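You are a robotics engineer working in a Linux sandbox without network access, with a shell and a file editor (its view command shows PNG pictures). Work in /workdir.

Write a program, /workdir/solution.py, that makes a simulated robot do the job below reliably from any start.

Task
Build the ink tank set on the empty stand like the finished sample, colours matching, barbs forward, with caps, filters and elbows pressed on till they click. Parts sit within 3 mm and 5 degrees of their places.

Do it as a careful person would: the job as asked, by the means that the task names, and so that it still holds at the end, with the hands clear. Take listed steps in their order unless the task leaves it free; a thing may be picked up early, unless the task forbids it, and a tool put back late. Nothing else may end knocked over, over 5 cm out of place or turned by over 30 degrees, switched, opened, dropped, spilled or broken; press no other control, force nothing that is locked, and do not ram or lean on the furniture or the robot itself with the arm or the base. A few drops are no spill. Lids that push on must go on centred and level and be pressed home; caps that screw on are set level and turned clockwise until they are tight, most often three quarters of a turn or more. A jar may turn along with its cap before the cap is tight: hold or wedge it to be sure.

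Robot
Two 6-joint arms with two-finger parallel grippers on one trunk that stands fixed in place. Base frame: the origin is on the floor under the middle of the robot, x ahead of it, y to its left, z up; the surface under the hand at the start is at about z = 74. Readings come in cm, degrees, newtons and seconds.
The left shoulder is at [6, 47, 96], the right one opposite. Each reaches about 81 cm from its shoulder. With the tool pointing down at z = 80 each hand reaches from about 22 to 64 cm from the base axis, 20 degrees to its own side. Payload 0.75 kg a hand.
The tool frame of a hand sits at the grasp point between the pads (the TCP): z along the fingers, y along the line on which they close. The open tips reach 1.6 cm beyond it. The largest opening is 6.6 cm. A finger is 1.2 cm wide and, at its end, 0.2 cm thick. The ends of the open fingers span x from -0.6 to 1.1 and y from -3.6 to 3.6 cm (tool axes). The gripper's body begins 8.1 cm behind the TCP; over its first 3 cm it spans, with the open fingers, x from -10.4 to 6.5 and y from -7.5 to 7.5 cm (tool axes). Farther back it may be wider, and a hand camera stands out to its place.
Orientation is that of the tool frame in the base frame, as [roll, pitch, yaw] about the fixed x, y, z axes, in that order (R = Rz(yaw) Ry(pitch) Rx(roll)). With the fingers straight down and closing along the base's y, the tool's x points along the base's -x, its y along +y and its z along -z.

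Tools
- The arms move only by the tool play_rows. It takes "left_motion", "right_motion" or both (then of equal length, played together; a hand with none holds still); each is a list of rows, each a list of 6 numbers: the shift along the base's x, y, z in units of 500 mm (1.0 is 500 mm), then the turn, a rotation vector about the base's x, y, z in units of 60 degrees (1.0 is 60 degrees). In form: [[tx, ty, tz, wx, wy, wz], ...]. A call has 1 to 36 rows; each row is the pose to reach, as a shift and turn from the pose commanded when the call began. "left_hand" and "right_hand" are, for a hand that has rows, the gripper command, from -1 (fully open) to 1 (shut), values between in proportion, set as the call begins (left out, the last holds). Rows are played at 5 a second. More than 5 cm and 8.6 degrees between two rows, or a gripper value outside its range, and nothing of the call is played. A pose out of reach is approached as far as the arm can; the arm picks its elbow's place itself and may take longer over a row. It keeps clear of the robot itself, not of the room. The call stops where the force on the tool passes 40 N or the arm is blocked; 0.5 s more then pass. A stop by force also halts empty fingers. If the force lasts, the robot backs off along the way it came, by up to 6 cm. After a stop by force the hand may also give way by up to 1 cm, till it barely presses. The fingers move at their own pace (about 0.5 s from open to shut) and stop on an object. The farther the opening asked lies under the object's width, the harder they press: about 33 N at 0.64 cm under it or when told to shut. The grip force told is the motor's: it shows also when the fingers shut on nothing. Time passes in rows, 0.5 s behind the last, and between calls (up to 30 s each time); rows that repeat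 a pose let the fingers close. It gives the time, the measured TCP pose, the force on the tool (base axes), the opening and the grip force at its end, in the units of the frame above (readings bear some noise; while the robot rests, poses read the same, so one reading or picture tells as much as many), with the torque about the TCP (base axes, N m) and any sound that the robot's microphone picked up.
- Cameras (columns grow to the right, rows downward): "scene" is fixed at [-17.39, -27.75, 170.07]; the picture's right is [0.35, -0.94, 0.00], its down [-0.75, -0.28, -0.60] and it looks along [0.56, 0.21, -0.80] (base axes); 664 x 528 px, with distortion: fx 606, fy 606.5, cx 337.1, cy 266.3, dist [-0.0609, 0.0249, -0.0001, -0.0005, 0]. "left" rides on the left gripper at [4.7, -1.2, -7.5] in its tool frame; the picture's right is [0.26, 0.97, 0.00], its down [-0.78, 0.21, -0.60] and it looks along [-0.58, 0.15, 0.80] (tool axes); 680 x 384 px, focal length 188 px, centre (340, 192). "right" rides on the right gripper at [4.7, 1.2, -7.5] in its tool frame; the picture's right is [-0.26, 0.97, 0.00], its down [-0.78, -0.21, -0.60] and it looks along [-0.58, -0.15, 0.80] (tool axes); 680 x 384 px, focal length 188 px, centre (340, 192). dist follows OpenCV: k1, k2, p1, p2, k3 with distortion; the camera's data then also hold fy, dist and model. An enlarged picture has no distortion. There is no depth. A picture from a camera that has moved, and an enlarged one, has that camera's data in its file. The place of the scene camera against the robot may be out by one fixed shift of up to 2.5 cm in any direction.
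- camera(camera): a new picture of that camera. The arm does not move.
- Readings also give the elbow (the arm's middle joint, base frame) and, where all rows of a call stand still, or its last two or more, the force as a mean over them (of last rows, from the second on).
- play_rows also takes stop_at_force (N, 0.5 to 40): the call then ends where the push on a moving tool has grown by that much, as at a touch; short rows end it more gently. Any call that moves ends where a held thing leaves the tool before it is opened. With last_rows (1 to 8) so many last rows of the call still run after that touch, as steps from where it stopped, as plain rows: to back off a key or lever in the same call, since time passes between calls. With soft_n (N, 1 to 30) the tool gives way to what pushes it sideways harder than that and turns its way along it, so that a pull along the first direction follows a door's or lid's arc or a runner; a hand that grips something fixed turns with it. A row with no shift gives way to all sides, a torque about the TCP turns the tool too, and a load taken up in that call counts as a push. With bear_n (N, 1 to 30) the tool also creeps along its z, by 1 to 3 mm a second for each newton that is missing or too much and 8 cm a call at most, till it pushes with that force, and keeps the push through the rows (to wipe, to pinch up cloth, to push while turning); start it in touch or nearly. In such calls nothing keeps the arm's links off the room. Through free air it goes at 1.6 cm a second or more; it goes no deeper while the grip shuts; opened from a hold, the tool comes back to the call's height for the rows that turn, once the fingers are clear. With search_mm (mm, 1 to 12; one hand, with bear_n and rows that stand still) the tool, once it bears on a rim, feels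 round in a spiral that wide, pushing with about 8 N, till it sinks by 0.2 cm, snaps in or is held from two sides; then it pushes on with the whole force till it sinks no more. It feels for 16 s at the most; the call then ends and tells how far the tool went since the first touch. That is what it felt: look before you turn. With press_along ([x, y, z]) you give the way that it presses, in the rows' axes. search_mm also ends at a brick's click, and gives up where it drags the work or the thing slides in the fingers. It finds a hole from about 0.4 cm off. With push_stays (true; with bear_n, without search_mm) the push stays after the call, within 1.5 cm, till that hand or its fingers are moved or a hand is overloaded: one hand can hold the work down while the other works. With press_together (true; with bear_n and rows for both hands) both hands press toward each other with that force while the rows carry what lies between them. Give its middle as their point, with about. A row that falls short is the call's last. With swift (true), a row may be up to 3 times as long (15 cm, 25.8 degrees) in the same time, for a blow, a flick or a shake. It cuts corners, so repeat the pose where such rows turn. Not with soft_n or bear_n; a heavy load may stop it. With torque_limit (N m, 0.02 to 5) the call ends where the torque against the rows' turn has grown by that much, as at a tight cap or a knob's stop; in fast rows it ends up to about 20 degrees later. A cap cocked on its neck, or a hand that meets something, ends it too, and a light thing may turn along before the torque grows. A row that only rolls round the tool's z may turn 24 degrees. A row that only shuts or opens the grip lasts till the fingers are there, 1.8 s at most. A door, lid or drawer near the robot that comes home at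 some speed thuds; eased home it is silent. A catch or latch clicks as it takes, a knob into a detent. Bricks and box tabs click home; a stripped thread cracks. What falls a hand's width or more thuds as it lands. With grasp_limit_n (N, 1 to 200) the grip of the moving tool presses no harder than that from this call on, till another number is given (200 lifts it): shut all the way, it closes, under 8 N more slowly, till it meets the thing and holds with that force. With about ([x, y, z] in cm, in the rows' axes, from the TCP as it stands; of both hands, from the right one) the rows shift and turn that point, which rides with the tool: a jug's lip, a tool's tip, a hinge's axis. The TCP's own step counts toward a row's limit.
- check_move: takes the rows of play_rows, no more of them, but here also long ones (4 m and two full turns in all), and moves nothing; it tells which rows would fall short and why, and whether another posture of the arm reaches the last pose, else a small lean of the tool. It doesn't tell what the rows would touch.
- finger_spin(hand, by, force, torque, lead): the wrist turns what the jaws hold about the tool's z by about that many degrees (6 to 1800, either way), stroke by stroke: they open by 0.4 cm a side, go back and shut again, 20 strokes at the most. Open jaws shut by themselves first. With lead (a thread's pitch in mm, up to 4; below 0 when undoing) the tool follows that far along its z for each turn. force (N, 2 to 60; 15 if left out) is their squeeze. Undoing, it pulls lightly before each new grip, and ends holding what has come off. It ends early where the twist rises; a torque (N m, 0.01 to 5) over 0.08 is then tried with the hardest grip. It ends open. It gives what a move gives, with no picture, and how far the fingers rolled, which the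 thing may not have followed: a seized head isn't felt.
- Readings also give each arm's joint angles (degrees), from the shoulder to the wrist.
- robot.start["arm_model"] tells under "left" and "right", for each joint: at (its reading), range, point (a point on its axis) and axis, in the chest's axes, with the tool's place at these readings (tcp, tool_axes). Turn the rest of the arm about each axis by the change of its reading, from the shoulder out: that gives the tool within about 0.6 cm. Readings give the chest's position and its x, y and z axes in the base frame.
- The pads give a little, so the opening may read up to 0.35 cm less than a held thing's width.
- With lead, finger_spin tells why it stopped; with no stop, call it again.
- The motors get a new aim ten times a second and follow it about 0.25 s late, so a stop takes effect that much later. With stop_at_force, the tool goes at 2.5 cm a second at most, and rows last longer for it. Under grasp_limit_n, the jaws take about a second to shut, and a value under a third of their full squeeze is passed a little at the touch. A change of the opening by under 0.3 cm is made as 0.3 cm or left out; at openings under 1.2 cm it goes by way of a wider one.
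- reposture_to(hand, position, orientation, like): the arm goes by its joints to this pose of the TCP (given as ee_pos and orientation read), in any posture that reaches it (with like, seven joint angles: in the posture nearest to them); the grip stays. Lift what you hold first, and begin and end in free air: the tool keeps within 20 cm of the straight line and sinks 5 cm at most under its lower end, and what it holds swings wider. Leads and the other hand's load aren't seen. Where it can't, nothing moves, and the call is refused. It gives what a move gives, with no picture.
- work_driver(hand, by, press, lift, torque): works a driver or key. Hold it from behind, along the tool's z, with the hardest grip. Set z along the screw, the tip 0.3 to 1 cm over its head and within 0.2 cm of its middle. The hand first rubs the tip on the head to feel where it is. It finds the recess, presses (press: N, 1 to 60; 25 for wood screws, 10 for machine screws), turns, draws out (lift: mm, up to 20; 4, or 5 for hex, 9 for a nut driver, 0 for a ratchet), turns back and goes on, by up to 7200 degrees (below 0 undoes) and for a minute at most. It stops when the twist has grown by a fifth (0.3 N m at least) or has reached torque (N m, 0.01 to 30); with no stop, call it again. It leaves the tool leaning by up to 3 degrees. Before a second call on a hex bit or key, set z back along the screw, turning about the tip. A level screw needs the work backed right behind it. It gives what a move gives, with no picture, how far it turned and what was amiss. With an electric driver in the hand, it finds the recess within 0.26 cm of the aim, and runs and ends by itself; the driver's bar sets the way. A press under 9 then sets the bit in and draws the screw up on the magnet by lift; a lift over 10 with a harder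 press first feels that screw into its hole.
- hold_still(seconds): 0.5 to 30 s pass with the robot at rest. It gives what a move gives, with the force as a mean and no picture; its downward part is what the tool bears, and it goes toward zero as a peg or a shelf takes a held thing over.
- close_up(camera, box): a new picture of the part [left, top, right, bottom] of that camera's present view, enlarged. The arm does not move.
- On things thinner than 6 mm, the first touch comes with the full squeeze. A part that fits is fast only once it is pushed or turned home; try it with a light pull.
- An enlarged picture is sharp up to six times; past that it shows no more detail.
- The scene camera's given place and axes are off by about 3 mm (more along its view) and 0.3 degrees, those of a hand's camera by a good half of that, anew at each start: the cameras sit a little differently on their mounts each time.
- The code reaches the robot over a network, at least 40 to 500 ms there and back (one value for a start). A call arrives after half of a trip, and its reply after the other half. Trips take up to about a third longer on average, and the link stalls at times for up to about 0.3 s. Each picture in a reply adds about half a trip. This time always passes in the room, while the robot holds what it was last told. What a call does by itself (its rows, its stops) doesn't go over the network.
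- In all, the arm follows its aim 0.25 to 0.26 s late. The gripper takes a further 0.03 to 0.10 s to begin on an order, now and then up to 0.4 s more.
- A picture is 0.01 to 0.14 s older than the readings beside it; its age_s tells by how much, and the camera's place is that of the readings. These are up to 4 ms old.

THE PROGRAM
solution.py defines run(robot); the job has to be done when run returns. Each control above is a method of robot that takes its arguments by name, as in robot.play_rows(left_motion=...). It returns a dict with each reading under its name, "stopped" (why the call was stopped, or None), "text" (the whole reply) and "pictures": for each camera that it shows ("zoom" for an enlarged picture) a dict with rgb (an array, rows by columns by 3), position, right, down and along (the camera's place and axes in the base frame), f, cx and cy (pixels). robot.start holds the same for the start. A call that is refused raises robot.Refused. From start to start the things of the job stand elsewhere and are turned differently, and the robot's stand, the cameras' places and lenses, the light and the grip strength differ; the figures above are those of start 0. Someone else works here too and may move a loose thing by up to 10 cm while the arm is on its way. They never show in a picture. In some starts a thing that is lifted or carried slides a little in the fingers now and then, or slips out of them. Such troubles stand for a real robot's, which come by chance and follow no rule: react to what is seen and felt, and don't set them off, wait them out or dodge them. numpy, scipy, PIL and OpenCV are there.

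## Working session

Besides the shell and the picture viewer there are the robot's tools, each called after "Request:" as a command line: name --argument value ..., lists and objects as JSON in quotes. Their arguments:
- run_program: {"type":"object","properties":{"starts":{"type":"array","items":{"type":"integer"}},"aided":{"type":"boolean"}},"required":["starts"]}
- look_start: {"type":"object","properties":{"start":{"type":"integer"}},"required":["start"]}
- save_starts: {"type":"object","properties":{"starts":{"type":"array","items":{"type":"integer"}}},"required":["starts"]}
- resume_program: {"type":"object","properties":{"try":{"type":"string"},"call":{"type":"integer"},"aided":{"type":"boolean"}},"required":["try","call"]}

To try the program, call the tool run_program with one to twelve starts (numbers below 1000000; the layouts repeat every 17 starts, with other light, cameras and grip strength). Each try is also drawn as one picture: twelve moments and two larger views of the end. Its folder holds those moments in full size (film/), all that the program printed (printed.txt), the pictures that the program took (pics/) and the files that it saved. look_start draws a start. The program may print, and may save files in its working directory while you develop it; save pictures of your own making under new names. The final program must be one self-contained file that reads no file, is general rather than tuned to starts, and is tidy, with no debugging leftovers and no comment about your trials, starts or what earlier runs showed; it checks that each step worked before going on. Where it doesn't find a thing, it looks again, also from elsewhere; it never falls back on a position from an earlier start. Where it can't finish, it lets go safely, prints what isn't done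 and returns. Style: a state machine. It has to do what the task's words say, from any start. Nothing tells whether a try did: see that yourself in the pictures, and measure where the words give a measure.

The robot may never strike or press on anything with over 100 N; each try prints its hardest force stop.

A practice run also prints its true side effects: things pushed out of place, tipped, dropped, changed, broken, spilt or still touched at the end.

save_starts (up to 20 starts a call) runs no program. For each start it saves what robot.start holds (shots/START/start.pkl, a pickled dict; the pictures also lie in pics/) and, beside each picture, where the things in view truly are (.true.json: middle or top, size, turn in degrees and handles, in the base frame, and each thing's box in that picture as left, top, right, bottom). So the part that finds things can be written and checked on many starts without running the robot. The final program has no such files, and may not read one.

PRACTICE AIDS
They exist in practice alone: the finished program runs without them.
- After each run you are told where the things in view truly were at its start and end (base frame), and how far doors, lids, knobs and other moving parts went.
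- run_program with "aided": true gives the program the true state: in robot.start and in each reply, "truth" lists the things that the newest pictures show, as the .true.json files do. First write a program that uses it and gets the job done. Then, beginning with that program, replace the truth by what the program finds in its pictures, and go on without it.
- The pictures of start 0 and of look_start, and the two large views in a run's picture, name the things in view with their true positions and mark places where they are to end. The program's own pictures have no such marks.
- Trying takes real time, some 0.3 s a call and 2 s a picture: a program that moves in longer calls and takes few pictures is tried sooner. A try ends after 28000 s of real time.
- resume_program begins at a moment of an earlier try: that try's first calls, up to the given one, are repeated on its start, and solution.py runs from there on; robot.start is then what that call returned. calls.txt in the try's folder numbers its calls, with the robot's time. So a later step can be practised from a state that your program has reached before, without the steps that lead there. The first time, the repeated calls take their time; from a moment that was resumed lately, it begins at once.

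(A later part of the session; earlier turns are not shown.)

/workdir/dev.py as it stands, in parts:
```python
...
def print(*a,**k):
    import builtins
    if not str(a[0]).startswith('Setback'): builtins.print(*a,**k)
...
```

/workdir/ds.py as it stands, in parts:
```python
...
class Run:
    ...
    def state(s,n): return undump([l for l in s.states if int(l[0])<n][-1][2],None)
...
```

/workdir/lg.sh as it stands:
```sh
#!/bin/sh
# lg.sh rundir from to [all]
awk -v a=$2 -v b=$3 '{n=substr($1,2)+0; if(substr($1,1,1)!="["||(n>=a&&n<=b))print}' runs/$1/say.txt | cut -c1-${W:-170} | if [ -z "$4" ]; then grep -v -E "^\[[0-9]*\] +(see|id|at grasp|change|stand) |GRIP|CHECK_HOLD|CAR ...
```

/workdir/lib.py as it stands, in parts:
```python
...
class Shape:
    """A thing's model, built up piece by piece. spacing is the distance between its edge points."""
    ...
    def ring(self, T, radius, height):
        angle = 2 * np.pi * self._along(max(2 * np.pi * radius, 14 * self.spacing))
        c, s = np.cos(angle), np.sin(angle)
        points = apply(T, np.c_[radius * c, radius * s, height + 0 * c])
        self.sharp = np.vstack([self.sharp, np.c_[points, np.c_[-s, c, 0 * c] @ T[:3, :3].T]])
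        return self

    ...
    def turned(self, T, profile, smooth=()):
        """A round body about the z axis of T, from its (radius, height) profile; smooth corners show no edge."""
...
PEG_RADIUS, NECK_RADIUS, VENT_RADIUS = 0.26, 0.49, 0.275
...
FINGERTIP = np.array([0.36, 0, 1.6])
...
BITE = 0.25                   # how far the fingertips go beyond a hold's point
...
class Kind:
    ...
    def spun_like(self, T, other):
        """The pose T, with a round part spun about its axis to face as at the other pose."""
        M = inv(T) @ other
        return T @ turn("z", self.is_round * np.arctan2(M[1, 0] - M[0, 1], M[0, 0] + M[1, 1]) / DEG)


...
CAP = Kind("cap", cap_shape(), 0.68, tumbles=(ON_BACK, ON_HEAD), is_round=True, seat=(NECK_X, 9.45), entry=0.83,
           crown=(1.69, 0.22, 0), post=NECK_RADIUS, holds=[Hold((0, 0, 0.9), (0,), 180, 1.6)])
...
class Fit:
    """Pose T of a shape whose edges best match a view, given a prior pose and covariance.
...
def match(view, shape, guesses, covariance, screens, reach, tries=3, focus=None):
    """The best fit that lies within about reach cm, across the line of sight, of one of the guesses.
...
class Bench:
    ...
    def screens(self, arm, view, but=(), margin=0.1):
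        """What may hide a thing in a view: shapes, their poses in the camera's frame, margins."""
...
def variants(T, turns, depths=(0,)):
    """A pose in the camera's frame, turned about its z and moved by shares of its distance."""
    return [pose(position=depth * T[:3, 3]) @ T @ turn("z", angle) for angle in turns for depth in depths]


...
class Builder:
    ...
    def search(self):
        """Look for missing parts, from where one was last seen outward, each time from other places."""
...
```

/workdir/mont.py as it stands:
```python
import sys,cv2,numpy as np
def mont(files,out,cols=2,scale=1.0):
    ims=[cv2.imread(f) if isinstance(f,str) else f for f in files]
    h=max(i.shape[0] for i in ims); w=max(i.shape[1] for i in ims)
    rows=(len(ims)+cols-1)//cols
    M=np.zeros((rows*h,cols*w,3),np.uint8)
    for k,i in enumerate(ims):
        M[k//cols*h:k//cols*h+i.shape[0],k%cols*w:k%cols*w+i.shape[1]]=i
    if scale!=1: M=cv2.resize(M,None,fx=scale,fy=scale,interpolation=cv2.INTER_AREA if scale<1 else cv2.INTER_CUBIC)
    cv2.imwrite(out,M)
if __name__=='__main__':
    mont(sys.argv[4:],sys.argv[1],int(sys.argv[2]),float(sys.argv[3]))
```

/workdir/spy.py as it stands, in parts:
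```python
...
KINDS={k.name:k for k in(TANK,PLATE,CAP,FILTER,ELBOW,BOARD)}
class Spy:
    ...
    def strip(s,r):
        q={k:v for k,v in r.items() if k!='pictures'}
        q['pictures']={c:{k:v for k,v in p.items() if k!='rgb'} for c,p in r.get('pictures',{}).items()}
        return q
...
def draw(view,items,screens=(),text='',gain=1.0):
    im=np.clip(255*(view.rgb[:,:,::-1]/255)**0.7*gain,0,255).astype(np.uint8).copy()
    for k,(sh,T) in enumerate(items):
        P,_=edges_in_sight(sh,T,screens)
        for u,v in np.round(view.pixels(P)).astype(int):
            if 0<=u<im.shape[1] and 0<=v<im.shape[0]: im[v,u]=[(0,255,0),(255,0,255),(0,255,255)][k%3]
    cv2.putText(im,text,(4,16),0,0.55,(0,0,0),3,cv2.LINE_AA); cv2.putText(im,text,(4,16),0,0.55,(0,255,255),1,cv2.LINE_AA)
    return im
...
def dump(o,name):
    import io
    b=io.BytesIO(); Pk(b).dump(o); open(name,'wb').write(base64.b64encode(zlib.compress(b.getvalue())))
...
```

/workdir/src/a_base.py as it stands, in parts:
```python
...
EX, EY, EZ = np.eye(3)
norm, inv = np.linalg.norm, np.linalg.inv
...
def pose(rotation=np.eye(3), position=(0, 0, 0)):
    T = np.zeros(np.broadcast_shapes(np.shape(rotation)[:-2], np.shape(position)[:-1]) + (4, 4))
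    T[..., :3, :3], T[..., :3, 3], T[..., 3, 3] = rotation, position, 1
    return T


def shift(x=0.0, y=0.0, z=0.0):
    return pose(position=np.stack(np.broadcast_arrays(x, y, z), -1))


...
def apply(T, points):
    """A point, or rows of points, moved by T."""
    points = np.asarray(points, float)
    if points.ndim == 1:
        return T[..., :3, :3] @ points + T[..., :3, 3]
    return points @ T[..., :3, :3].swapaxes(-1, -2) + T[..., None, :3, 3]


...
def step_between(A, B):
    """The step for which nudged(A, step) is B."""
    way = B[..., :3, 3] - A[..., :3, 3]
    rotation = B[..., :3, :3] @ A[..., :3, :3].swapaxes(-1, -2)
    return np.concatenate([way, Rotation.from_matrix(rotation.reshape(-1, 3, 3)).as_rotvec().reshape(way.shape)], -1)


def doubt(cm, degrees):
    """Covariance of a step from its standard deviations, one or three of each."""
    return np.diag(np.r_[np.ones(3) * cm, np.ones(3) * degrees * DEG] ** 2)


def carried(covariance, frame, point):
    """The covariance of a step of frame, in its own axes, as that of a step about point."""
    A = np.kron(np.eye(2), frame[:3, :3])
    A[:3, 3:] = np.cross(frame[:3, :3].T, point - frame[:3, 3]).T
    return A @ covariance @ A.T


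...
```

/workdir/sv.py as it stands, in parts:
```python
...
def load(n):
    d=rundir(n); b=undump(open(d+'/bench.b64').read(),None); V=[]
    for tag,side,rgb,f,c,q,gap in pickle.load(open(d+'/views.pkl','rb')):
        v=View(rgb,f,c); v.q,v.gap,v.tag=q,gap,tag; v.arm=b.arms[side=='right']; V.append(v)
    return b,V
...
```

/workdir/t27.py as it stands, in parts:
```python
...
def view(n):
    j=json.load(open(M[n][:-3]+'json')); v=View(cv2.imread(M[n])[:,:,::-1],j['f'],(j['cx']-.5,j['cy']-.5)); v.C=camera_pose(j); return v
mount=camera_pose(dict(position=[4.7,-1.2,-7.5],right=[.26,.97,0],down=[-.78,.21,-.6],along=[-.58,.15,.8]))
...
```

View /workdir/m.jpg

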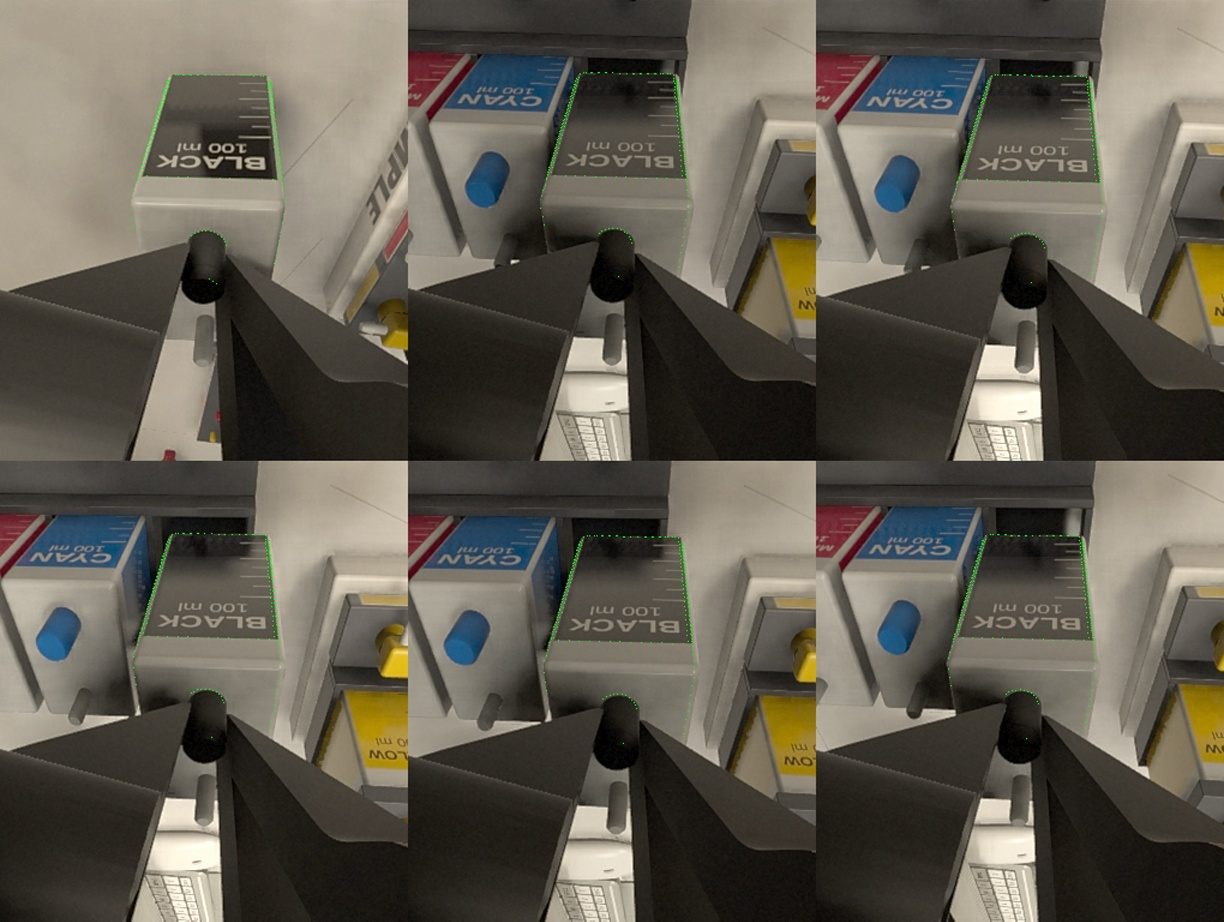

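```bash
cd /workdir; cat > t28.py <<'E'
from t27 import *
T0=pickle.load(open('T0.pkl','rb'))
for n in [204,206]+[k for k in calls if 209<=k<=248][::2]:
    v=view(n); grip=inv(mount)@shift(*FINGERTIP-2*BITE*EZ); cov=carried(doubt(.2,(1.5,4,1.5)),grip,T0[:3,3]); out=[]
    fs=[Fit(v,S,T0,T0,cov,scr,.11)]+[match(v,S,variants(T0,[0],[k]),cov,scr,.5,1) for k in(0,-.025,.025)]
    print(n,*[f'{f.score:.2f} {(step_between(inv(mount@T0),inv(mount@f.T))/MM)[:3].round(1)} |' for f in fs])
E
python3 t28.py; cat ds.py; grep -h -A1 -E "\] (ALIGN|CHECK_HOLD) \w+ tank" runs/026_*/say.txt | grep "see held" | python3 -c "
import sys,re,numpy as np
L=[l.strip() for l in sys.stdin]; print(len(L))
for l in L:
    v=np.array(re.search(r'L\d+ \[(.*)\]',l)[1].split(),float)
    if np.linalg.norm(v[:3])>2: print(l)"
```

```text
204 0.93 [-0.  0.  0.] | 0.93 [-0.  0.  0.] | 0.93 [ 0.2 -0.  -0.2] | 0.92 [-0.1  0.   0.3] |
206 0.88 [ 0.1  0.  -0.1] | 0.88 [ 0.1  0.  -0.1] | 0.88 [ 0.2  0.  -0.3] | 0.88 [-0.   0.   0.1] |
209 0.82 [-2.2  0.8  3.2] | 0.82 [-2.2  0.8  3.2] | 0.80 [-0.   0.  -0.1] | 0.81 [-2.4  0.8  3.5] |
212 0.82 [-2.1  0.6  3.1] | 0.82 [-2.1  0.6  3.1] | 0.82 [ 0.1 -0.1 -0.2] | 0.82 [-2.4  0.7  3.5] |
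215 0.83 [-0.1 -0.2  0.1] | 0.83 [-0.1 -0.2  0.1] | 0.84 [ 0.1 -0.1 -0.2] | 0.83 [-2.4  0.7  3.5] |
218 0.86 [ 0.  -0.1  0. ] | 0.86 [ 0.  -0.1  0. ] | 0.86 [ 0.1 -0.  -0.2] | 0.86 [-0.1 -0.1  0.2] |
221 0.82 [-2.1  0.7  3.1] | 0.82 [-2.1  0.6  3.1] | 0.80 [ 0.1 -0.1 -0.2] | 0.82 [-2.4  0.7  3.5] |
224 0.83 [-0.  -0.2  0.1] | 0.83 [-0.  -0.2  0. ] | 0.84 [ 0.1 -0.1 -0.2] | 0.82 [-2.3  0.6  3.4] |
227 0.85 [ 0.1 -0.1 -0.1] | 0.85 [ 0.1 -0.1 -0.1] | 0.85 [ 0.2 -0.1 -0.3] | 0.83 [-0.2 -0.2  0.3] |
230 0.80 [-2.   0.6  3. ] | 0.81 [-2.   0.6  3. ] | 0.80 [ 0.2 -0.1 -0.3] | 0.81 [-2.3  0.7  3.4] |
233 0.86 [-0.  -0.1  0. ] | 0.86 [-0.  -0.1  0. ] | 0.85 [ 0.1 -0.1 -0.2] | 0.81 [-2.3  0.7  3.5] |
236 0.81 [-2.1  0.6  3.1] | 0.82 [-2.1  0.6  3.1] | 0.79 [ 0.1 -0.2 -0.1] | 0.82 [-2.4  0.6  3.5] |
239 0.82 [-2.1  0.6  3.1] | 0.82 [-2.1  0.6  3.1] | 0.82 [ 0.1 -0.1 -0.2] | 0.82 [-2.3  0.6  3.4] |
242 0.82 [-2.   0.7  3. ] | 0.82 [-2.   0.7  3. ] | 0.82 [ 0.2 -0.1 -0.3] | 0.82 [-2.2  0.7  3.4] |
245 0.85 [-0.  -0.1  0. ] | 0.85 [-0.  -0.1  0. ] | 0.85 [ 0.1 -0.1 -0.2] | 0.82 [-2.2  0.6  3.4] |
248 0.82 [-2.   0.6  3. ] | 0.82 [-2.   0.6  3. ] | 0.79 [ 0.1 -0.1 -0.2] | 0.82 [-2.2  0.7  3.3] |
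"""pictures of dev runs with their state"""
import sys,pickle,re,json,glob
exec(open('/workdir/lib.py').read()); exec(open('/workdir/spy.py').read()); register()
from mont import mont
def say(*a): pass
def show(*a): pass
def told(*a): pass
def keep(*a): pass
class Run:
    def __init__(s,name):
        d=s.d='/workdir/runs/'+name; s.name=name; s.log=pickle.load(open(d+'/log.pkl','rb')); s.states=[l.split() for l in open(d+'/states.txt')]; s.n0=int(s.states[0][0])
        s.files=dict(zip([s.n0+i for i,l in enumerate(s.log) if l[0]=='close_up'],sorted(glob.glob(d+'/pics/*zoom.png'),key=lambda f:int(f.split('/')[-1].split('_')[0]))))
        s.fits=pickle.load(open(d+'/fits.pkl','rb'))
    def state(s,n): return undump([l for l in s.states if int(l[0])<n][-1][2],None)
    def view(s,n):
        b=s.state(n); _,kw,r=s.log[n-s.n0]; arm=b.bench.arms[kw['camera']=='right']
        r0=next(l[2] for l in s.log[n-s.n0::-1] if l[0]!='close_up' and arm.side+'_ee_pos' in l[2]); arm.take_readings(r0)
        return b,arm,arm.view_of(dict(r['pictures']['zoom'],rgb=cv2.imread(s.files[n])[:,:,::-1]))
    def truth(s,n):
        return next(l[2]['truth'] for l in s.log[n-s.n0::-1] if l[2].get('truth'))
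122
[165]   see held 0.92 n331 L30 [ 0.6 -0.6 -2.1  0.3 -0.4  0.1]
[305]   see held 0.90 n311 L31 [ 0.9 -0.6  2.4  0.8 -0.1  2.3]
[161]   see held 0.93 n332 L31 [ 0.5 -0.5 -1.9  0.4 -0.2  0.4]
[232]   see held 0.87 n261 L24 [ 4.2 -0.3 -1.2  0.4  5.2  0.3]
[253]   see held 0.86 n321 L30 [-0.4  2.   0.1 -2.  -1.2  2.7]
[215]   see held 0.96 n332 L33 [ 3.2 -0.3  2.2  0.3  1.7 -0.1]
[226]   see held 0.87 n247 L23 [-1.6 -0.9 -1.6  1.2 -2.5  3.9]
[255]   see held 0.88 n235 L22 [ 3.4  0.5 -2.6 -0.7  3.7  1.1]
[211]   see held 0.92 n310 L30 [ 1.1  0.   2.9 -0.5 -0.1 -2.9]
[237]   see held 0.89 n308 L30 [ 1.9  0.7 -1.1 -1.3  1.8 -2.6]
```

```bash
cd /workdir && cat > t28.py <<'E'
from t27 import *
T0=pickle.load(open('T0.pkl','rb')); Ts=[T0]*3
for n in [204,206]+[k for k in calls if 209<=k<=248]:
    v=view(n); grip=inv(mount)@shift(*FINGERTIP-2*BITE*EZ); cov=carried(doubt(.2,(1.5,4,1.5)),grip,T0[:3,3]); out=[]
    fs=[Fit(v,S,T,T,cov*k,scr,0) for k,T in zip((1,.06,.01),Ts)]; Ts=[f.T for f in fs]; fs+=[match(v,S,variants(T0,[0],(0,-.025,.025)),cov,scr,.5,2)]
    if n%2==0: print(n,*[f'{f.score:.2f} {(step_between(inv(mount@T0),inv(mount@f.T))/MM)[:3].round(1)} |' for f in fs])
E
python3 t28.py; cat > t29.py <<'E'
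from ds import *
import os
rows=[]
for name in sorted(os.listdir('runs')):
    if not name.startswith('026'): continue
    R=Run(name)
    for n,tag,T,*_ in R.fits:
        if tag!='held': continue
        b,arm,v=R.view(n); part=b.part
        prev=[f for f in R.fits if f[1]=='held' and f[0]<n]; s0=max(int(l[0]) for l in R.states if int(l[0])<n)
        e=prev[-1][2] if prev and prev[-1][0]>s0 else inv(arm.mount)@part.T
        scr=b.bench.screens(arm,v,[part]); grip=inv(arm.mount)@shift(*FINGERTIP-2*BITE*EZ); cov=carried(doubt(.2,(1.5,4,1.5)),grip,e[:3,3])
        a=Fit(v,part.shape,e,e,cov*.06,scr,0); f=match(v,part.shape,variants(e,[0],(0,-.025,.025)),cov,scr,.5,2)
        d=lambda A,B:(step_between(inv(arm.mount@A),inv(arm.mount@part.kind.spun_like(B,A)))/MM).round(1)
        rows.append((name,n,b.next,str(b.slot),a.score,f.score,d(e,a.T),d(e,f.T)))
pickle.dump(rows,open('t29.pkl','wb')); print(len(rows),sum(r[5]<r[4]+.05 for r in rows))
for r in rows:
    if r[5]<r[4]+.06 and (norm((r[6]-r[7])[:3])>.8 or norm((r[6]-r[7])[3:])>1.5): print(r[0][9:],*r[1:4],f'{r[4]:.2f} {r[5]:.2f}',*r[6:])
E
time python3 t29.py
```

```text
204 0.93 [-0.  0.  0.] | 0.93 [-0.  0. -0.] | 0.93 [-0.  0. -0.] | 0.93 [-0.  0.  0.] |
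206 0.89 [ 0.1  0.  -0.1] | 0.89 [ 0.1  0.  -0. ] | 0.88 [ 0.  0. -0.] | 0.88 [-0.   0.   0.1] |
210 0.80 [-0.2  0.   0.2] | 0.80 [-0.1  0.   0.1] | 0.81 [-0.  0.  0.] | 0.81 [-2.3  0.8  3.5] |
212 0.81 [-0.1 -0.1  0.1] | 0.82 [-0.1 -0.1  0.1] | 0.81 [-0.1 -0.   0. ] | 0.82 [-2.4  0.7  3.5] |
216 0.81 [-0.1 -0.1  0.2] | 0.80 [-0.1 -0.1  0.1] | 0.80 [-0.  -0.1  0. ] | 0.82 [-2.1  0.7  3.2] |
218 0.86 [-0. -0.  0.] | 0.86 [-0.  -0.1  0.1] | 0.86 [-0.  -0.1  0. ] | 0.86 [ 0.  -0.1  0. ] |
222 0.79 [-0.  -0.1  0.1] | 0.79 [-0.  -0.1  0. ] | 0.79 [-0.  -0.1  0. ] | 0.80 [-2.2  0.7  3.4] |
224 0.84 [-0.  -0.1  0. ] | 0.84 [-0.  -0.1  0. ] | 0.84 [-0.  -0.1  0. ] | 0.83 [-0.  -0.2  0. ] |
228 0.83 [-0.  -0.1  0. ] | 0.83 [ 0.  -0.1  0. ] | 0.82 [-0.  -0.1  0. ] | 0.83 [-0.  -0.2  0.1] |
230 0.79 [-0.  -0.1 -0. ] | 0.80 [-0.  -0.1  0. ] | 0.80 [-0.  -0.1  0. ] | 0.81 [-2.3  0.7  3.4] |
234 0.84 [-0.1 -0.1  0.1] | 0.83 [-0.1 -0.1  0.1] | 0.83 [-0.  -0.1  0. ] | 0.84 [-0.1 -0.2  0.1] |
236 0.79 [-0.2 -0.2  0.3] | 0.79 [-0.1 -0.1  0.1] | 0.79 [-0.  -0.1  0. ] | 0.82 [-2.4  0.6  3.5] |
240 0.83 [-0.1 -0.1  0.1] | 0.83 [-0.1 -0.1  0.1] | 0.83 [-0.1 -0.1  0.1] | 0.82 [-2.4  0.7  3.5] |
242 0.81 [-0.  -0.1  0. ] | 0.82 [-0.  -0.   0.1] | 0.82 [-0.1 -0.1  0.1] | 0.82 [-2.   0.7  3. ] |
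246 0.82 [-0.2 -0.1  0.3] | 0.82 [-0.1 -0.1  0.2] | 0.81 [-0.  -0.1  0.1] | 0.81 [-0.1 -0.1  0.3] |
248 0.79 [-0.1 -0.   0.1] | 0.79 [-0.1 -0.   0.2] | 0.79 [-0.1 -0.1  0.1] | 0.82 [-2.2  0.7  3.3] |
878 756
68 151 press red tank 0.87 0.92 [0.1 0.  0.2 1.2 1.3 0. ] [ 0.4 -0.2  0.5  1.8  2.9 -0.2]
68 165 align blue tank 0.90 0.92 [ 0.8 -0.2 -0.6  0.2 -0.2  0.1] [ 1.9 -0.6 -1.5  0.3  0.3  0.2]
68 305 align black tank 0.85 0.90 [ 0.8 -0.7  1.5  0.3  0.1  2. ] [ 0.6 -0.4  2.5  0.1  0.1  2.4]
68 308 align black tank 0.90 0.92 [-0.2  0.2  0.3 -0.2 -0.1 -0.1] [-0.8  0.7  1.  -0.3 -0.3 -0.2]
68 311 align black tank 0.87 0.87 [ 0.1 -0.1 -0.2  0.1  0.   0.1] [ 0.9 -0.9 -1.5  0.3  0.2  0.4]
68 410 check_hold blue cap 0.57 0.62 [-0.3  0.3  0.5  0.2 -0.   0. ] [-1.2  0.5  1.  -2.1  0.   0. ]
68 444 align yellow cap 0.72 0.76 [ 0.4 -0.4 -0.3  0.3 -0.6  0. ] [ 1.  -0.6 -0.8  0.8 -0.   0. ]
69 164 press blue tank 0.86 0.88 [ 0.4 -0.  -0.1  0.2  1.9  0. ] [ 1.1 -0.1 -0.2  0.3  3.4  0.4]
69 368 check_hold yellow cap 0.56 0.62 [-0.7 -0.3 -0.1  0.  -0.6 -0. ] [-1.6 -0.2  0.5  0.9 -0.9 -0. ]
69 417 check_hold black cap 0.52 0.58 [-0.5  0.2  0.3 -0.  -0.3 -0. ] [-1.3 -0.2  1.   0.4 -0.8 -0. ]
69 742 check_hold yellow elbow 0.80 0.84 [ 0.1  0.3  0.5 -0.9 -0.2  0. ] [ 0.1  0.5  1.1 -3.6 -0.5  0.5]
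70 385 check_hold yellow cap 0.55 0.58 [-0.3 -0.2  0.3  0.   0.9 -0. ] [-2.   0.9  1.5 -2.2 -1.4  0. ]
70 542 check_hold white filter 0.65 0.69 [-0.5  0.1  0.  -0.2 -0.8 -0. ] [-1.4  0.2  0.1 -0.9 -2.4 -0. ]
71 161 align blue tank 0.92 0.93 [ 0.6 -0.5 -0.6  0.  -0.2  0.4] [ 1.4 -1.  -1.3  0.3  0.1  0.5]
71 241 align black tank 0.82 0.86 [-0.1  0.1  0.3  0.1  0.2 -0.5] [-1.   0.3  1.3  0.1 -0.1 -0.6]
71 244 align black tank 0.87 0.88 [ 0.1 -0.1 -0.1  0.1  0.1  0. ] [ 2.  -0.6 -2.1  0.2  0.   0.2]
71 310 check_hold red cap 0.61 0.63 [-0.3  0.3  0.1  0.3  0.1 -0. ] [-1.1  0.2  0.5 -1.4 -0.   0. ]
71 341 check_hold blue cap 0.57 0.59 [ 0.2  0.2 -0.1 -0.   0.4  0. ] [-1.2  0.3  2.2 -0.5 -0.9  0. ]
71 343 set_down blue cap 0.59 0.62 [ 0.3 -0.1 -0.2  0.   0.5 -0. ] [ 0.8 -0.9 -1.   1.5  1.2 -0. ]
71 359 check_hold blue cap 0.58 0.59 [ 0.1  0.4  0.1 -0.  -0.3 -0. ] [-0.6 -0.2  0.5  1.2 -0.9 -0. ]
71 392 check_hold yellow cap 0.61 0.61 [-0.2  0.2  0.5  0.1 -0.7 -0. ] [-0.8 -0.   0.6 -1.6 -1.8 -0. ]
71 424 check_hold black cap 0.59 0.61 [ 0.   0.2  0.2 -0.   0.4 -0. ] [-0.5  0.3  1.3 -1.6  0.1 -0. ]
71 529 check_hold white filter 0.68 0.70 [ 0.1  0.1 -0.4 -0.2 -0.4 -0. ] [ 2.2  0.3 -0.4 -0.6  3.2  0. ]
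71 531 align white filter 0.75 0.78 [-0.4 -0.1  0.1 -0.  -0.8 -0. ] [-1.5 -0.2  0.2  0.1 -2.4 -0. ]
71 535 align white filter 0.78 0.78 [-0.1 -0.  -0.1  0.1 -0.3 -0. ] [ 0.8  0.1  0.  -0.2  1.5 -0. ]
71 562 align white filter 0.77 0.80 [ 0.6 -0.1  0.  -0.2  0.7 -0. ] [ 1.4 -0.1 -0.3 -0.2  1.4 -0. ]
72 131 align red tank 0.93 0.94 [ 0.5 -0.2 -0.5  0.1 -0.1  0.1] [ 1.1 -0.6 -1.2  0.2  0.2  0.1]
72 234 align black tank 0.84 0.84 [ 0.  -0.  -0.   0.1 -0.  -0. ] [ 1.   0.5 -1.2 -0.1  0.3 -0.2]
72 237 align black tank 0.87 0.89 [-0.2 -0.1  0.3  0.1 -0.1 -0. ] [-1.3 -0.7  1.5  0.3 -0.6  0.1]
72 251 press black tank 0.83 0.86 [ 0.3  0.1 -0.   0.1  0.9  0.1] [ 1.6  0.8 -1.2 -0.5  2.2  0. ]
72 300 align red cap 0.67 0.61 [-0.1 -0.  -0.  -0.  -0.1 -0. ] [ 3.9 -0.5 -5.3 -0.7 -4.8  0. ]
72 304 align red cap 0.70 0.58 [ 0.   0.   0.1 -0.   0.2 -0. ] [ 3.6 -1.3 -4.9  1.  -4.5 -0. ]
72 465 check_hold black cap 0.53 0.59 [-0.1  0.1  0.3  0.2  0.1 -0. ] [-1.3  0.2  1.  -1.2 -0.9 -0. ]
72 618 check_hold white filter 0.63 0.67 [ 0.6 -0.1  0.   0.2  0.5  0. ] [-0.2 -0.1 -0.7 -0.1 -3.7  0. ]
72 759 check_hold white filter 0.75 0.76 [-0.1  0.   0.   0.  -0.1  0. ] [ 0.9 -0.1  0.3  0.2  2.4 -0. ]
73 230 align yellow tank 0.82 0.84 [ 0.3  0.2 -0.3 -0.2 -0.  -0. ] [ 1.2  0.4 -0.7 -0.3  0.3 -0.1]
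73 233 align yellow tank 0.83 0.84 [-0.3  0.   0.1  0.  -0.2  0. ] [-1.1 -0.2  0.5  0.1 -0.5  0. ]
73 258 align yellow tank 0.85 0.85 [-0.3 -0.   0.2  0.  -0.2 -0. ] [-1.  -0.2  0.6  0.1 -0.5  0.1]
73 285 align black tank 0.85 0.88 [-0.1 -0.1  0.2 -0.   0.   0.2] [ 1.6 -0.5 -1.4  0.2  0.5  0.2]
73 288 align black tank 0.89 0.91 [ 0.1  0.  -0.  -0.1  0.1 -0. ] [-2.   0.5  2.  -0.3 -0.5 -0.1]
73 291 align black tank 0.91 0.93 [ 0. -0. -0.  0.  0.  0.] [ 1.6 -0.4 -1.8  0.1 -0.1  0.2]
73 376 check_hold blue cap 0.53 0.57 [-0.1  0.3 -0.2 -0.1  0.2  0. ] [-0.6 -0.6  0.9  1.   0.4  0. ]
73 396 check_hold blue cap 0.61 0.65 [-0.4 -0.3  0.1 -0.1  0.2 -0. ] [-1.2 -0.4  0.6  0.7  0.2  0. ]
73 454 check_hold black cap 0.55 0.58 [ 0.   0.3 -0.   0.  -0.1 -0. ] [-0.7  0.5  1.4 -1.9 -0.4 -0. ]
73 482 check_hold black cap 0.55 0.58 [ 0.  -0.4  0.2 -0.  -0.3  0. ] [-1.2 -0.5  1.   2.3 -1.1  0. ]
73 516 check_hold white filter 0.70 0.71 [ 0.   0.   0.3 -0.   0.2  0. ] [-0.5  0.2  1.  -0.2 -0.4 -0. ]
73 564 check_hold white filter 0.73 0.76 [-0.3 -0.   0.5 -0.   0.   0. ] [-0.7  0.1  1.3 -0.2 -0.3  0. ]
73 585 align white filter 0.76 0.77 [-0.  -0.   0.   0.  -0.1  0. ] [ 0.7  0.1  0.1 -0.2  1.5  0. ]
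74 160 check_hold blue tank 0.79 0.82 [-0.6 -0.   0.4  0.2  0.2  0.2] [-1.5 -0.3  1.3  0.3 -0.2  0.5]
74 240 align black tank 0.90 0.83 [ 0.  -0.   0.   0.1  0.1  0.1] [-0.   0.2 -0.3 -1.3 -0.7 -0.7]
74 291 check_hold red cap 0.58 0.59 [-0.4  0.1 -0.1 -0.1  0.3  0. ] [-1.2  0.6  0.4 -1.6 -0.9  0. ]
74 320 check_hold blue cap 0.61 0.61 [-0.2  0.3 -0.1  0.1 -0.1 -0. ] [-1.3  0.4  0.5 -2.4 -0.1  0. ]
74 339 check_hold blue cap 0.62 0.61 [-0.3  0.5 -0.1 -0.1 -0.3 -0. ] [-1.3  0.3  0.5  0.2 -1.9 -0. ]
74 372 check_hold yellow cap 0.58 0.62 [-0.4  0.3  0.2 -0.1 -0.2  0. ] [-1.2  0.6  0.9 -1.2 -0.8 -0. ]
74 612 set_down red elbow 0.85 0.88 [ 0.   0.  -0.2 -0.4  0.   0.1] [-0.   0.3 -1.1 -2.2 -0.9 -0.4]
74 734 check_hold yellow elbow 0.81 0.85 [ 0.1  0.  -0.2  0.4 -0.1 -0.1] [ 0.2 -0.   0.1  2.3 -0.4 -1. ]
74 737 set_down yellow elbow 0.85 0.85 [-0.  -0.2 -0.1  0.1 -0.1  0. ] [-0.1 -0.5 -0.5 -1.6  0.1  0.4]
75 326 align black tank 0.93 0.91 [-0.1 -0.   0.2  0.1  0.2 -0. ] [ 1.5 -0.8 -1.5  0.4  0.6  0.2]
75 329 align black tank 0.89 0.93 [-0.3  0.2  0.2 -0.1 -0.2 -0. ] [-1.9  1.   2.1 -0.5 -0.6 -0.3]
75 341 press black tank 0.93 0.94 [ 0.1 -0.1 -0.1  0.3  0.3 -0.1] [ 0.9 -0.6 -1.4  0.2 -0.4  0.2]
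75 433 check_hold blue cap 0.58 0.62 [-0.2  0.4 -0.1  0.3  0.2  0. ] [-1.   0.5  0.3 -1.9  0.5 -0. ]
75 462 align yellow cap 0.61 0.64 [ 0.   0.  -0.1  0.  -0.4  0. ] [ 0.4 -0.2 -0.9  0.9 -1.2  0. ]
75 490 check_hold black cap 0.57 0.59 [-0.3  0.3  0.1  0.2 -0.3  0. ] [-1.4  0.6  0.7 -2.6 -0.5 -0. ]
75 630 align white filter 0.81 0.81 [ 0.1  0.  -0.  -0.1 -0.1  0. ] [ 1.1 -0.   0.  -0.1  1.8  0. ]
76 195 press yellow tank 0.89 0.91 [ 0.1 -0.1  0.1  1.3  0.4 -0.2] [ 0.2 -0.5  0.1  2.8  0.8 -0.3]
76 246 press black tank 0.78 0.83 [-0.1 -0.  -0.2 -0.3  0.8  0.5] [ 0.4  0.3 -0.9  0.   1.   1.3]
76 309 check_hold red cap 0.54 0.58 [-0.5 -0.3  0.6 -0.1 -0.6 -0. ] [-1.4  0.4  1.2 -1.4 -1.2 -0. ]
76 369 check_hold yellow cap 0.59 0.63 [-0.4 -0.  -0.3 -0.1 -0.6  0. ] [-0.5  0.6 -0.1 -1.8 -0.4 -0. ]
76 375 align yellow cap 0.68 0.55 [ 0.   0.   0.  -0.   0.1 -0. ] [ 3.2 -0.5 -4.7 -0.9 -5.6 -0. ]
76 379 align yellow cap 0.67 0.57 [ 0.1 -0.  -0.1 -0.  -0.1  0. ] [ 3.1 -0.5 -4.6 -0.4 -5.5  0. ]
76 411 check_hold yellow cap 0.55 0.60 [-0.3 -0.3  0.2 -0.1 -0.4  0. ] [-1.4  0.3  0.7 -1.8 -2.4 -0. ]
76 442 check_hold black cap 0.51 0.56 [ 0.   0.3  0.4 -0.  -0.5  0. ] [-0.7  0.1  0.7 -1.6 -0.9  0. ]
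77 365 check_hold blue cap 0.56 0.62 [ 0.   0.3  0.2 -0.1 -0.2  0. ] [-0.3 -0.2  0.8 -0.5 -0.  -0. ]
77 457 align black cap 0.79 0.76 [ 0.  -0.  -0.  -0.2  0.1  0. ] [-0.1  0.  -0.4 -0.5 -1.9  0. ]
78 235 press black tank 0.87 0.89 [ 0.1 -0.1 -0.4  0.1 -0.4  0.2] [ 0.5 -0.7 -1.2  0.5 -0.3  0.4]
78 331 align yellow cap 0.67 0.66 [ 0.1  0.   0.  -0.   0.1 -0. ] [-0.3  0.1  0.8 -0.2  0.8  0. ]
78 335 align yellow cap 0.62 0.66 [ 0.1 -0.  -0.1  0.   0.   0. ] [ 0.9 -0.2 -1.6  0.1 -1.3  0. ]
78 371 check_hold yellow cap 0.55 0.59 [-0.5  0.2  0.   0.  -0.1 -0. ] [-1.2 -0.2  0.3  1.9 -1.4 -0. ]
78 462 check_hold white filter 0.70 0.73 [-0.5 -0.1 -0.2  0.1 -0.9 -0. ] [-1.4  0.   0.2  0.3 -1.8 -0. ]
81 358 check_hold yellow cap 0.56 0.58 [-0.1  0.4  0.3  0.2 -0.2 -0. ] [-1.   0.4  0.8 -1.8 -0.8 -0. ]
real	1m11.328s
user	1m10.197s
sys	0m0.777s
```

```bash
cd /workdir && for s in 72:294:310 76:369:386 78:325:342 74:370:388; do IFS=: read a b c <<< "$s"; echo "== $a"; W=110 ./lg.sh 026_start$a $b $c all | grep -E "see |gap|over"; done; python3 mont.py m.jpg 3 0.62 runs/026_start72/d030[04]_held.jpg runs/026_start72/d0315_held.jpg runs/026_start76/d037[59]_held.jpg runs/026_start76/d0391_held.jpg
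```

```text
== 72
[296]   gap 1.36 1.6 [ 1.74 -1.   -1.63 -0.4  -0.2   0.08]
[298]   see held 0.75 n92 L6 [-5.4 -1.   7.5 -0.3 -4.9  0.1]
[300]   see held 0.68 n90 L6 [ 0.7  0.1 -1.1 -0.   1.  -0. ]
[301]   see set 0.85 n413 L44 [-0.4 -0.9 -2.1  0.1  0.1  0.2]
[302]   see post 0.83 n78 L3 [-0.2 -0.8  0.8  0.   0.   0. ]
[304]   see held 0.71 n92 L6 [-0.3 -0.   0.5 -0.1 -0.5  0. ]
[305]   see set 0.83 n463 L44 [ 0.5 -0.  -1.9  0.1  0.1 -0. ]
[306]   see post 0.83 n58 L2 [-0.1 -0.7  0.8 -0.  -0.   0. ]
[310]   over [ 0.2  1.  12.9  0.6 -0.5  0.2] F[-2.5 -2.1 -1.4] bias 0.0
== 76
[369]   see held 0.71 n93 L6 [-4.5 -0.9  6.3 -0.5 -4.8  0. ]
[371]   see held 0.69 n96 L6 [ 0.2  0.  -0.3  0.   0.3  0. ]
[372]   see set 0.87 n842 L66 [ 3.5  1.6  0.3  0.4 -0.4  0. ]
[373]   see post 0.00 n0 L0 [ 0.  0.  0. -0. -0.  0.]
[375]   see held 0.69 n94 L6 [-0.3 -0.   0.4 -0.2 -0.5 -0.2]
[376]   see set 0.84 n995 L77 [-1.3 -1.4 -0.3  0.3 -0.2 -0. ]
[377]   see post 0.82 n84 L3 [-0.2 -0.2  0.8  0.   0.   0. ]
[379]   see held 0.68 n94 L6 [ 0.3  0.  -0.6  0.2  0.4 -0.1]
[380]   see set 0.86 n982 L75 [-0.6 -1.  -1.2  0.3 -0.2  0. ]
[381]   see post 0.83 n59 L2 [-0.3 -0.3  0.8  0.   0.   0. ]
[386]   over [ 1.3  1.7 19.5  0.6 -0.5 -0. ] F[4.8 4.1 0.6] bias 0.0
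== 78
[327]   gap 1.36 1.6 [ 0.53 -1.01 -0.85 -0.28 -0.12 -0.01]
[329]   see held 0.70 n91 L6 [-5.5 -1.   7.1  0.9 -4.6 -0.1]
[331]   see held 0.66 n91 L6 [-0.5 -0.1  0.8 -0.2 -0.8  0. ]
[332]   see set 0.86 n924 L69 [ 0.4 -0.7 -0.3  0.5 -0.3 -0. ]
[333]   see post 0.73 n52 L2 [ 0.2  0.3  0.9 -0.   0.   0. ]
[335]   see held 0.66 n91 L6 [ 1.1  0.2 -1.7  0.1  1.3 -0. ]
[336]   see set 0.85 n863 L71 [-0.8 -1.  -1.6  0.4 -0.3  0. ]
[337]   see post 0.81 n59 L2 [0.1 0.1 0.9 0.  0.  0. ]
[342]   over [ 0.4  0.1 14.7  0.8  0.  -0.3] F[ 0.  -0.3 -0.5] bias 0.05
== 74
[370]   gap 1.36 1.6 [ 0.65  0.51  0.5   0.14 -0.07  0.18]
[372]   see held 0.73 n89 L6 [-5.4 -1.1  8.3 -0.4 -5.8  0.1]
[374]   see held 0.72 n91 L6 [ 0.5  0.1 -0.8 -0.1  0.1  0. ]
[375]   see set 0.84 n858 L71 [-0.7 -1.9 -2.1 -0.2  0.   0.1]
[376]   see post 0.70 n78 L3 [ 0.1 -0.3  0.9  0.   0.  -0. ]
[378]   see held 0.71 n92 L6 [ 0.4  0.  -0.6  0.1  0.7 -0. ]
[379]   see set 0.86 n960 L72 [-0.5  0.1 -2.8 -0.4  0.1  0.2]
[380]   see post 0.78 n63 L3 [-0.3 -0.5  0.8  0.   0.  -0. ]
[388]   over [-0.2  0.2 16.6  0.5 -0.5 -0.1] F[-3.  -4.3 -1.3] bias 0.1
```

View /workdir/m.jpg

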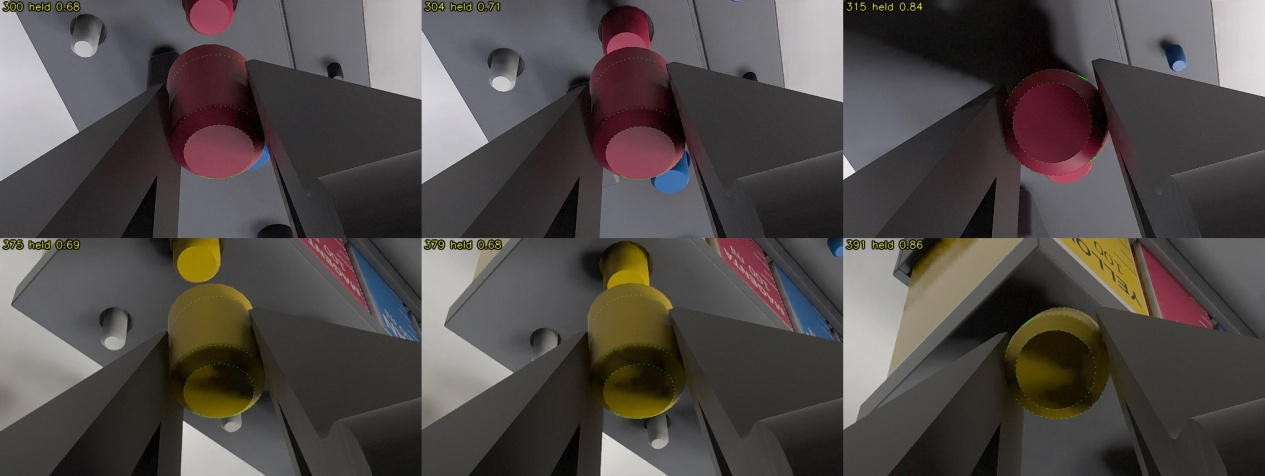

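```bash
cd /workdir; cat > t30.py <<'E'
from ds import *
import os
from scipy.optimize import minimize
kind=KINDS[sys.argv[1]]
D=[]
for name in sorted(os.listdir('runs')):
    if not name.startswith('026'): continue
    R=Run(name); k=0
    for n,tag,T,*_ in R.fits:
        if tag not in('held',kind.name): continue
        b=R.state(n)
        if b.part.kind is not kind or b.next not in('check_hold','grip'): continue
        k+=1
        if (k+int(name[9:]))%3: continue
        b,arm,v=R.view(n); part=b.part
        e=inv(arm.mount)@part.T if tag=='held' else T
        D.append((v,e,b.bench.screens(arm,v,[part]),tag,name,n))
print(len(D),sum(d[3]=='held' for d in D))
def shape(p):
    if kind is CAP: return Shape(0.08).turned(pose(),[(.8,0),(.8+p[3],1.47+p[0]),(.595+p[1],1.69+p[2])]).ring(pose(),NECK_RADIUS+.03,0)
    s=Shape(0.08).turned(pose(),[(0.594+p[0],0),(0.594+p[0],0.87+p[1])]).turned(pose(),[(0.834,1.01+p[2]),(0.834,1.87+p[3])])
    return s.turned(pose(),[(0.195+p[4],2.07+p[5]),(0.162+p[6],2.566+p[7])]).ring(pose(),VENT_RADIUS+0.03,0)
def fits(S): return [Fit(v,S,e,e,doubt(.2,4),scr,.09) for v,e,scr,*_ in D]
def cost(p): return -np.mean([f.score for f in fits(shape(p))])
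def rep(p):
    F=fits(shape(p)); h=np.array([d[3]=='held' for d in D]); s=np.array([f.score for f in F]); dz=np.array([norm(apply(f.T,kind.shape.middle))-norm(apply(d[1],kind.shape.middle)) for f,d in zip(F,D)])
    print(np.round(p,3).tolist(),'held',s[h].mean().round(3),s[h].min().round(2),np.median(dz[h]).round(2),'loose',s[~h].mean().round(3),np.median(dz[~h]).round(2)); return F
N=4 if kind is CAP else 8
rep(np.zeros(N))
if kind is CAP: p0=min(([a,b,c,0] for a in(-.12,-.06,0,.06) for b in(-.08,-.04,0) for c in(-.08,0,.08)),key=cost)
else: p0=np.zeros(N)
rep(p0)
r=minimize(cost,p0,method='Nelder-Mead',options=dict(initial_simplex=np.vstack([p0,p0+.03*np.eye(N)]),maxfev=130)); F=rep(r.x)
mont([draw(d[0],[(shape(r.x),f.T)],d[2],f'{d[4]} {d[5]} {f.score:.2f}')[:,150:530] for d,f in zip(D,F) if d[3]=='held'][:6],'m.jpg',3,1.1)
E
time python3 t30.py cap
```

```text
42 22
[0.0, 0.0, 0.0, 0.0] held 0.615 0.56 0.09 loose 0.829 -0.0
[0, 0, 0, 0] held 0.615 0.56 0.09 loose 0.829 -0.0
[0.007, -0.011, 0.001, -0.002] held 0.636 0.57 0.07 loose 0.847 -0.03
real	1m24.735s
user	1m24.557s
sys	0m0.264s
```

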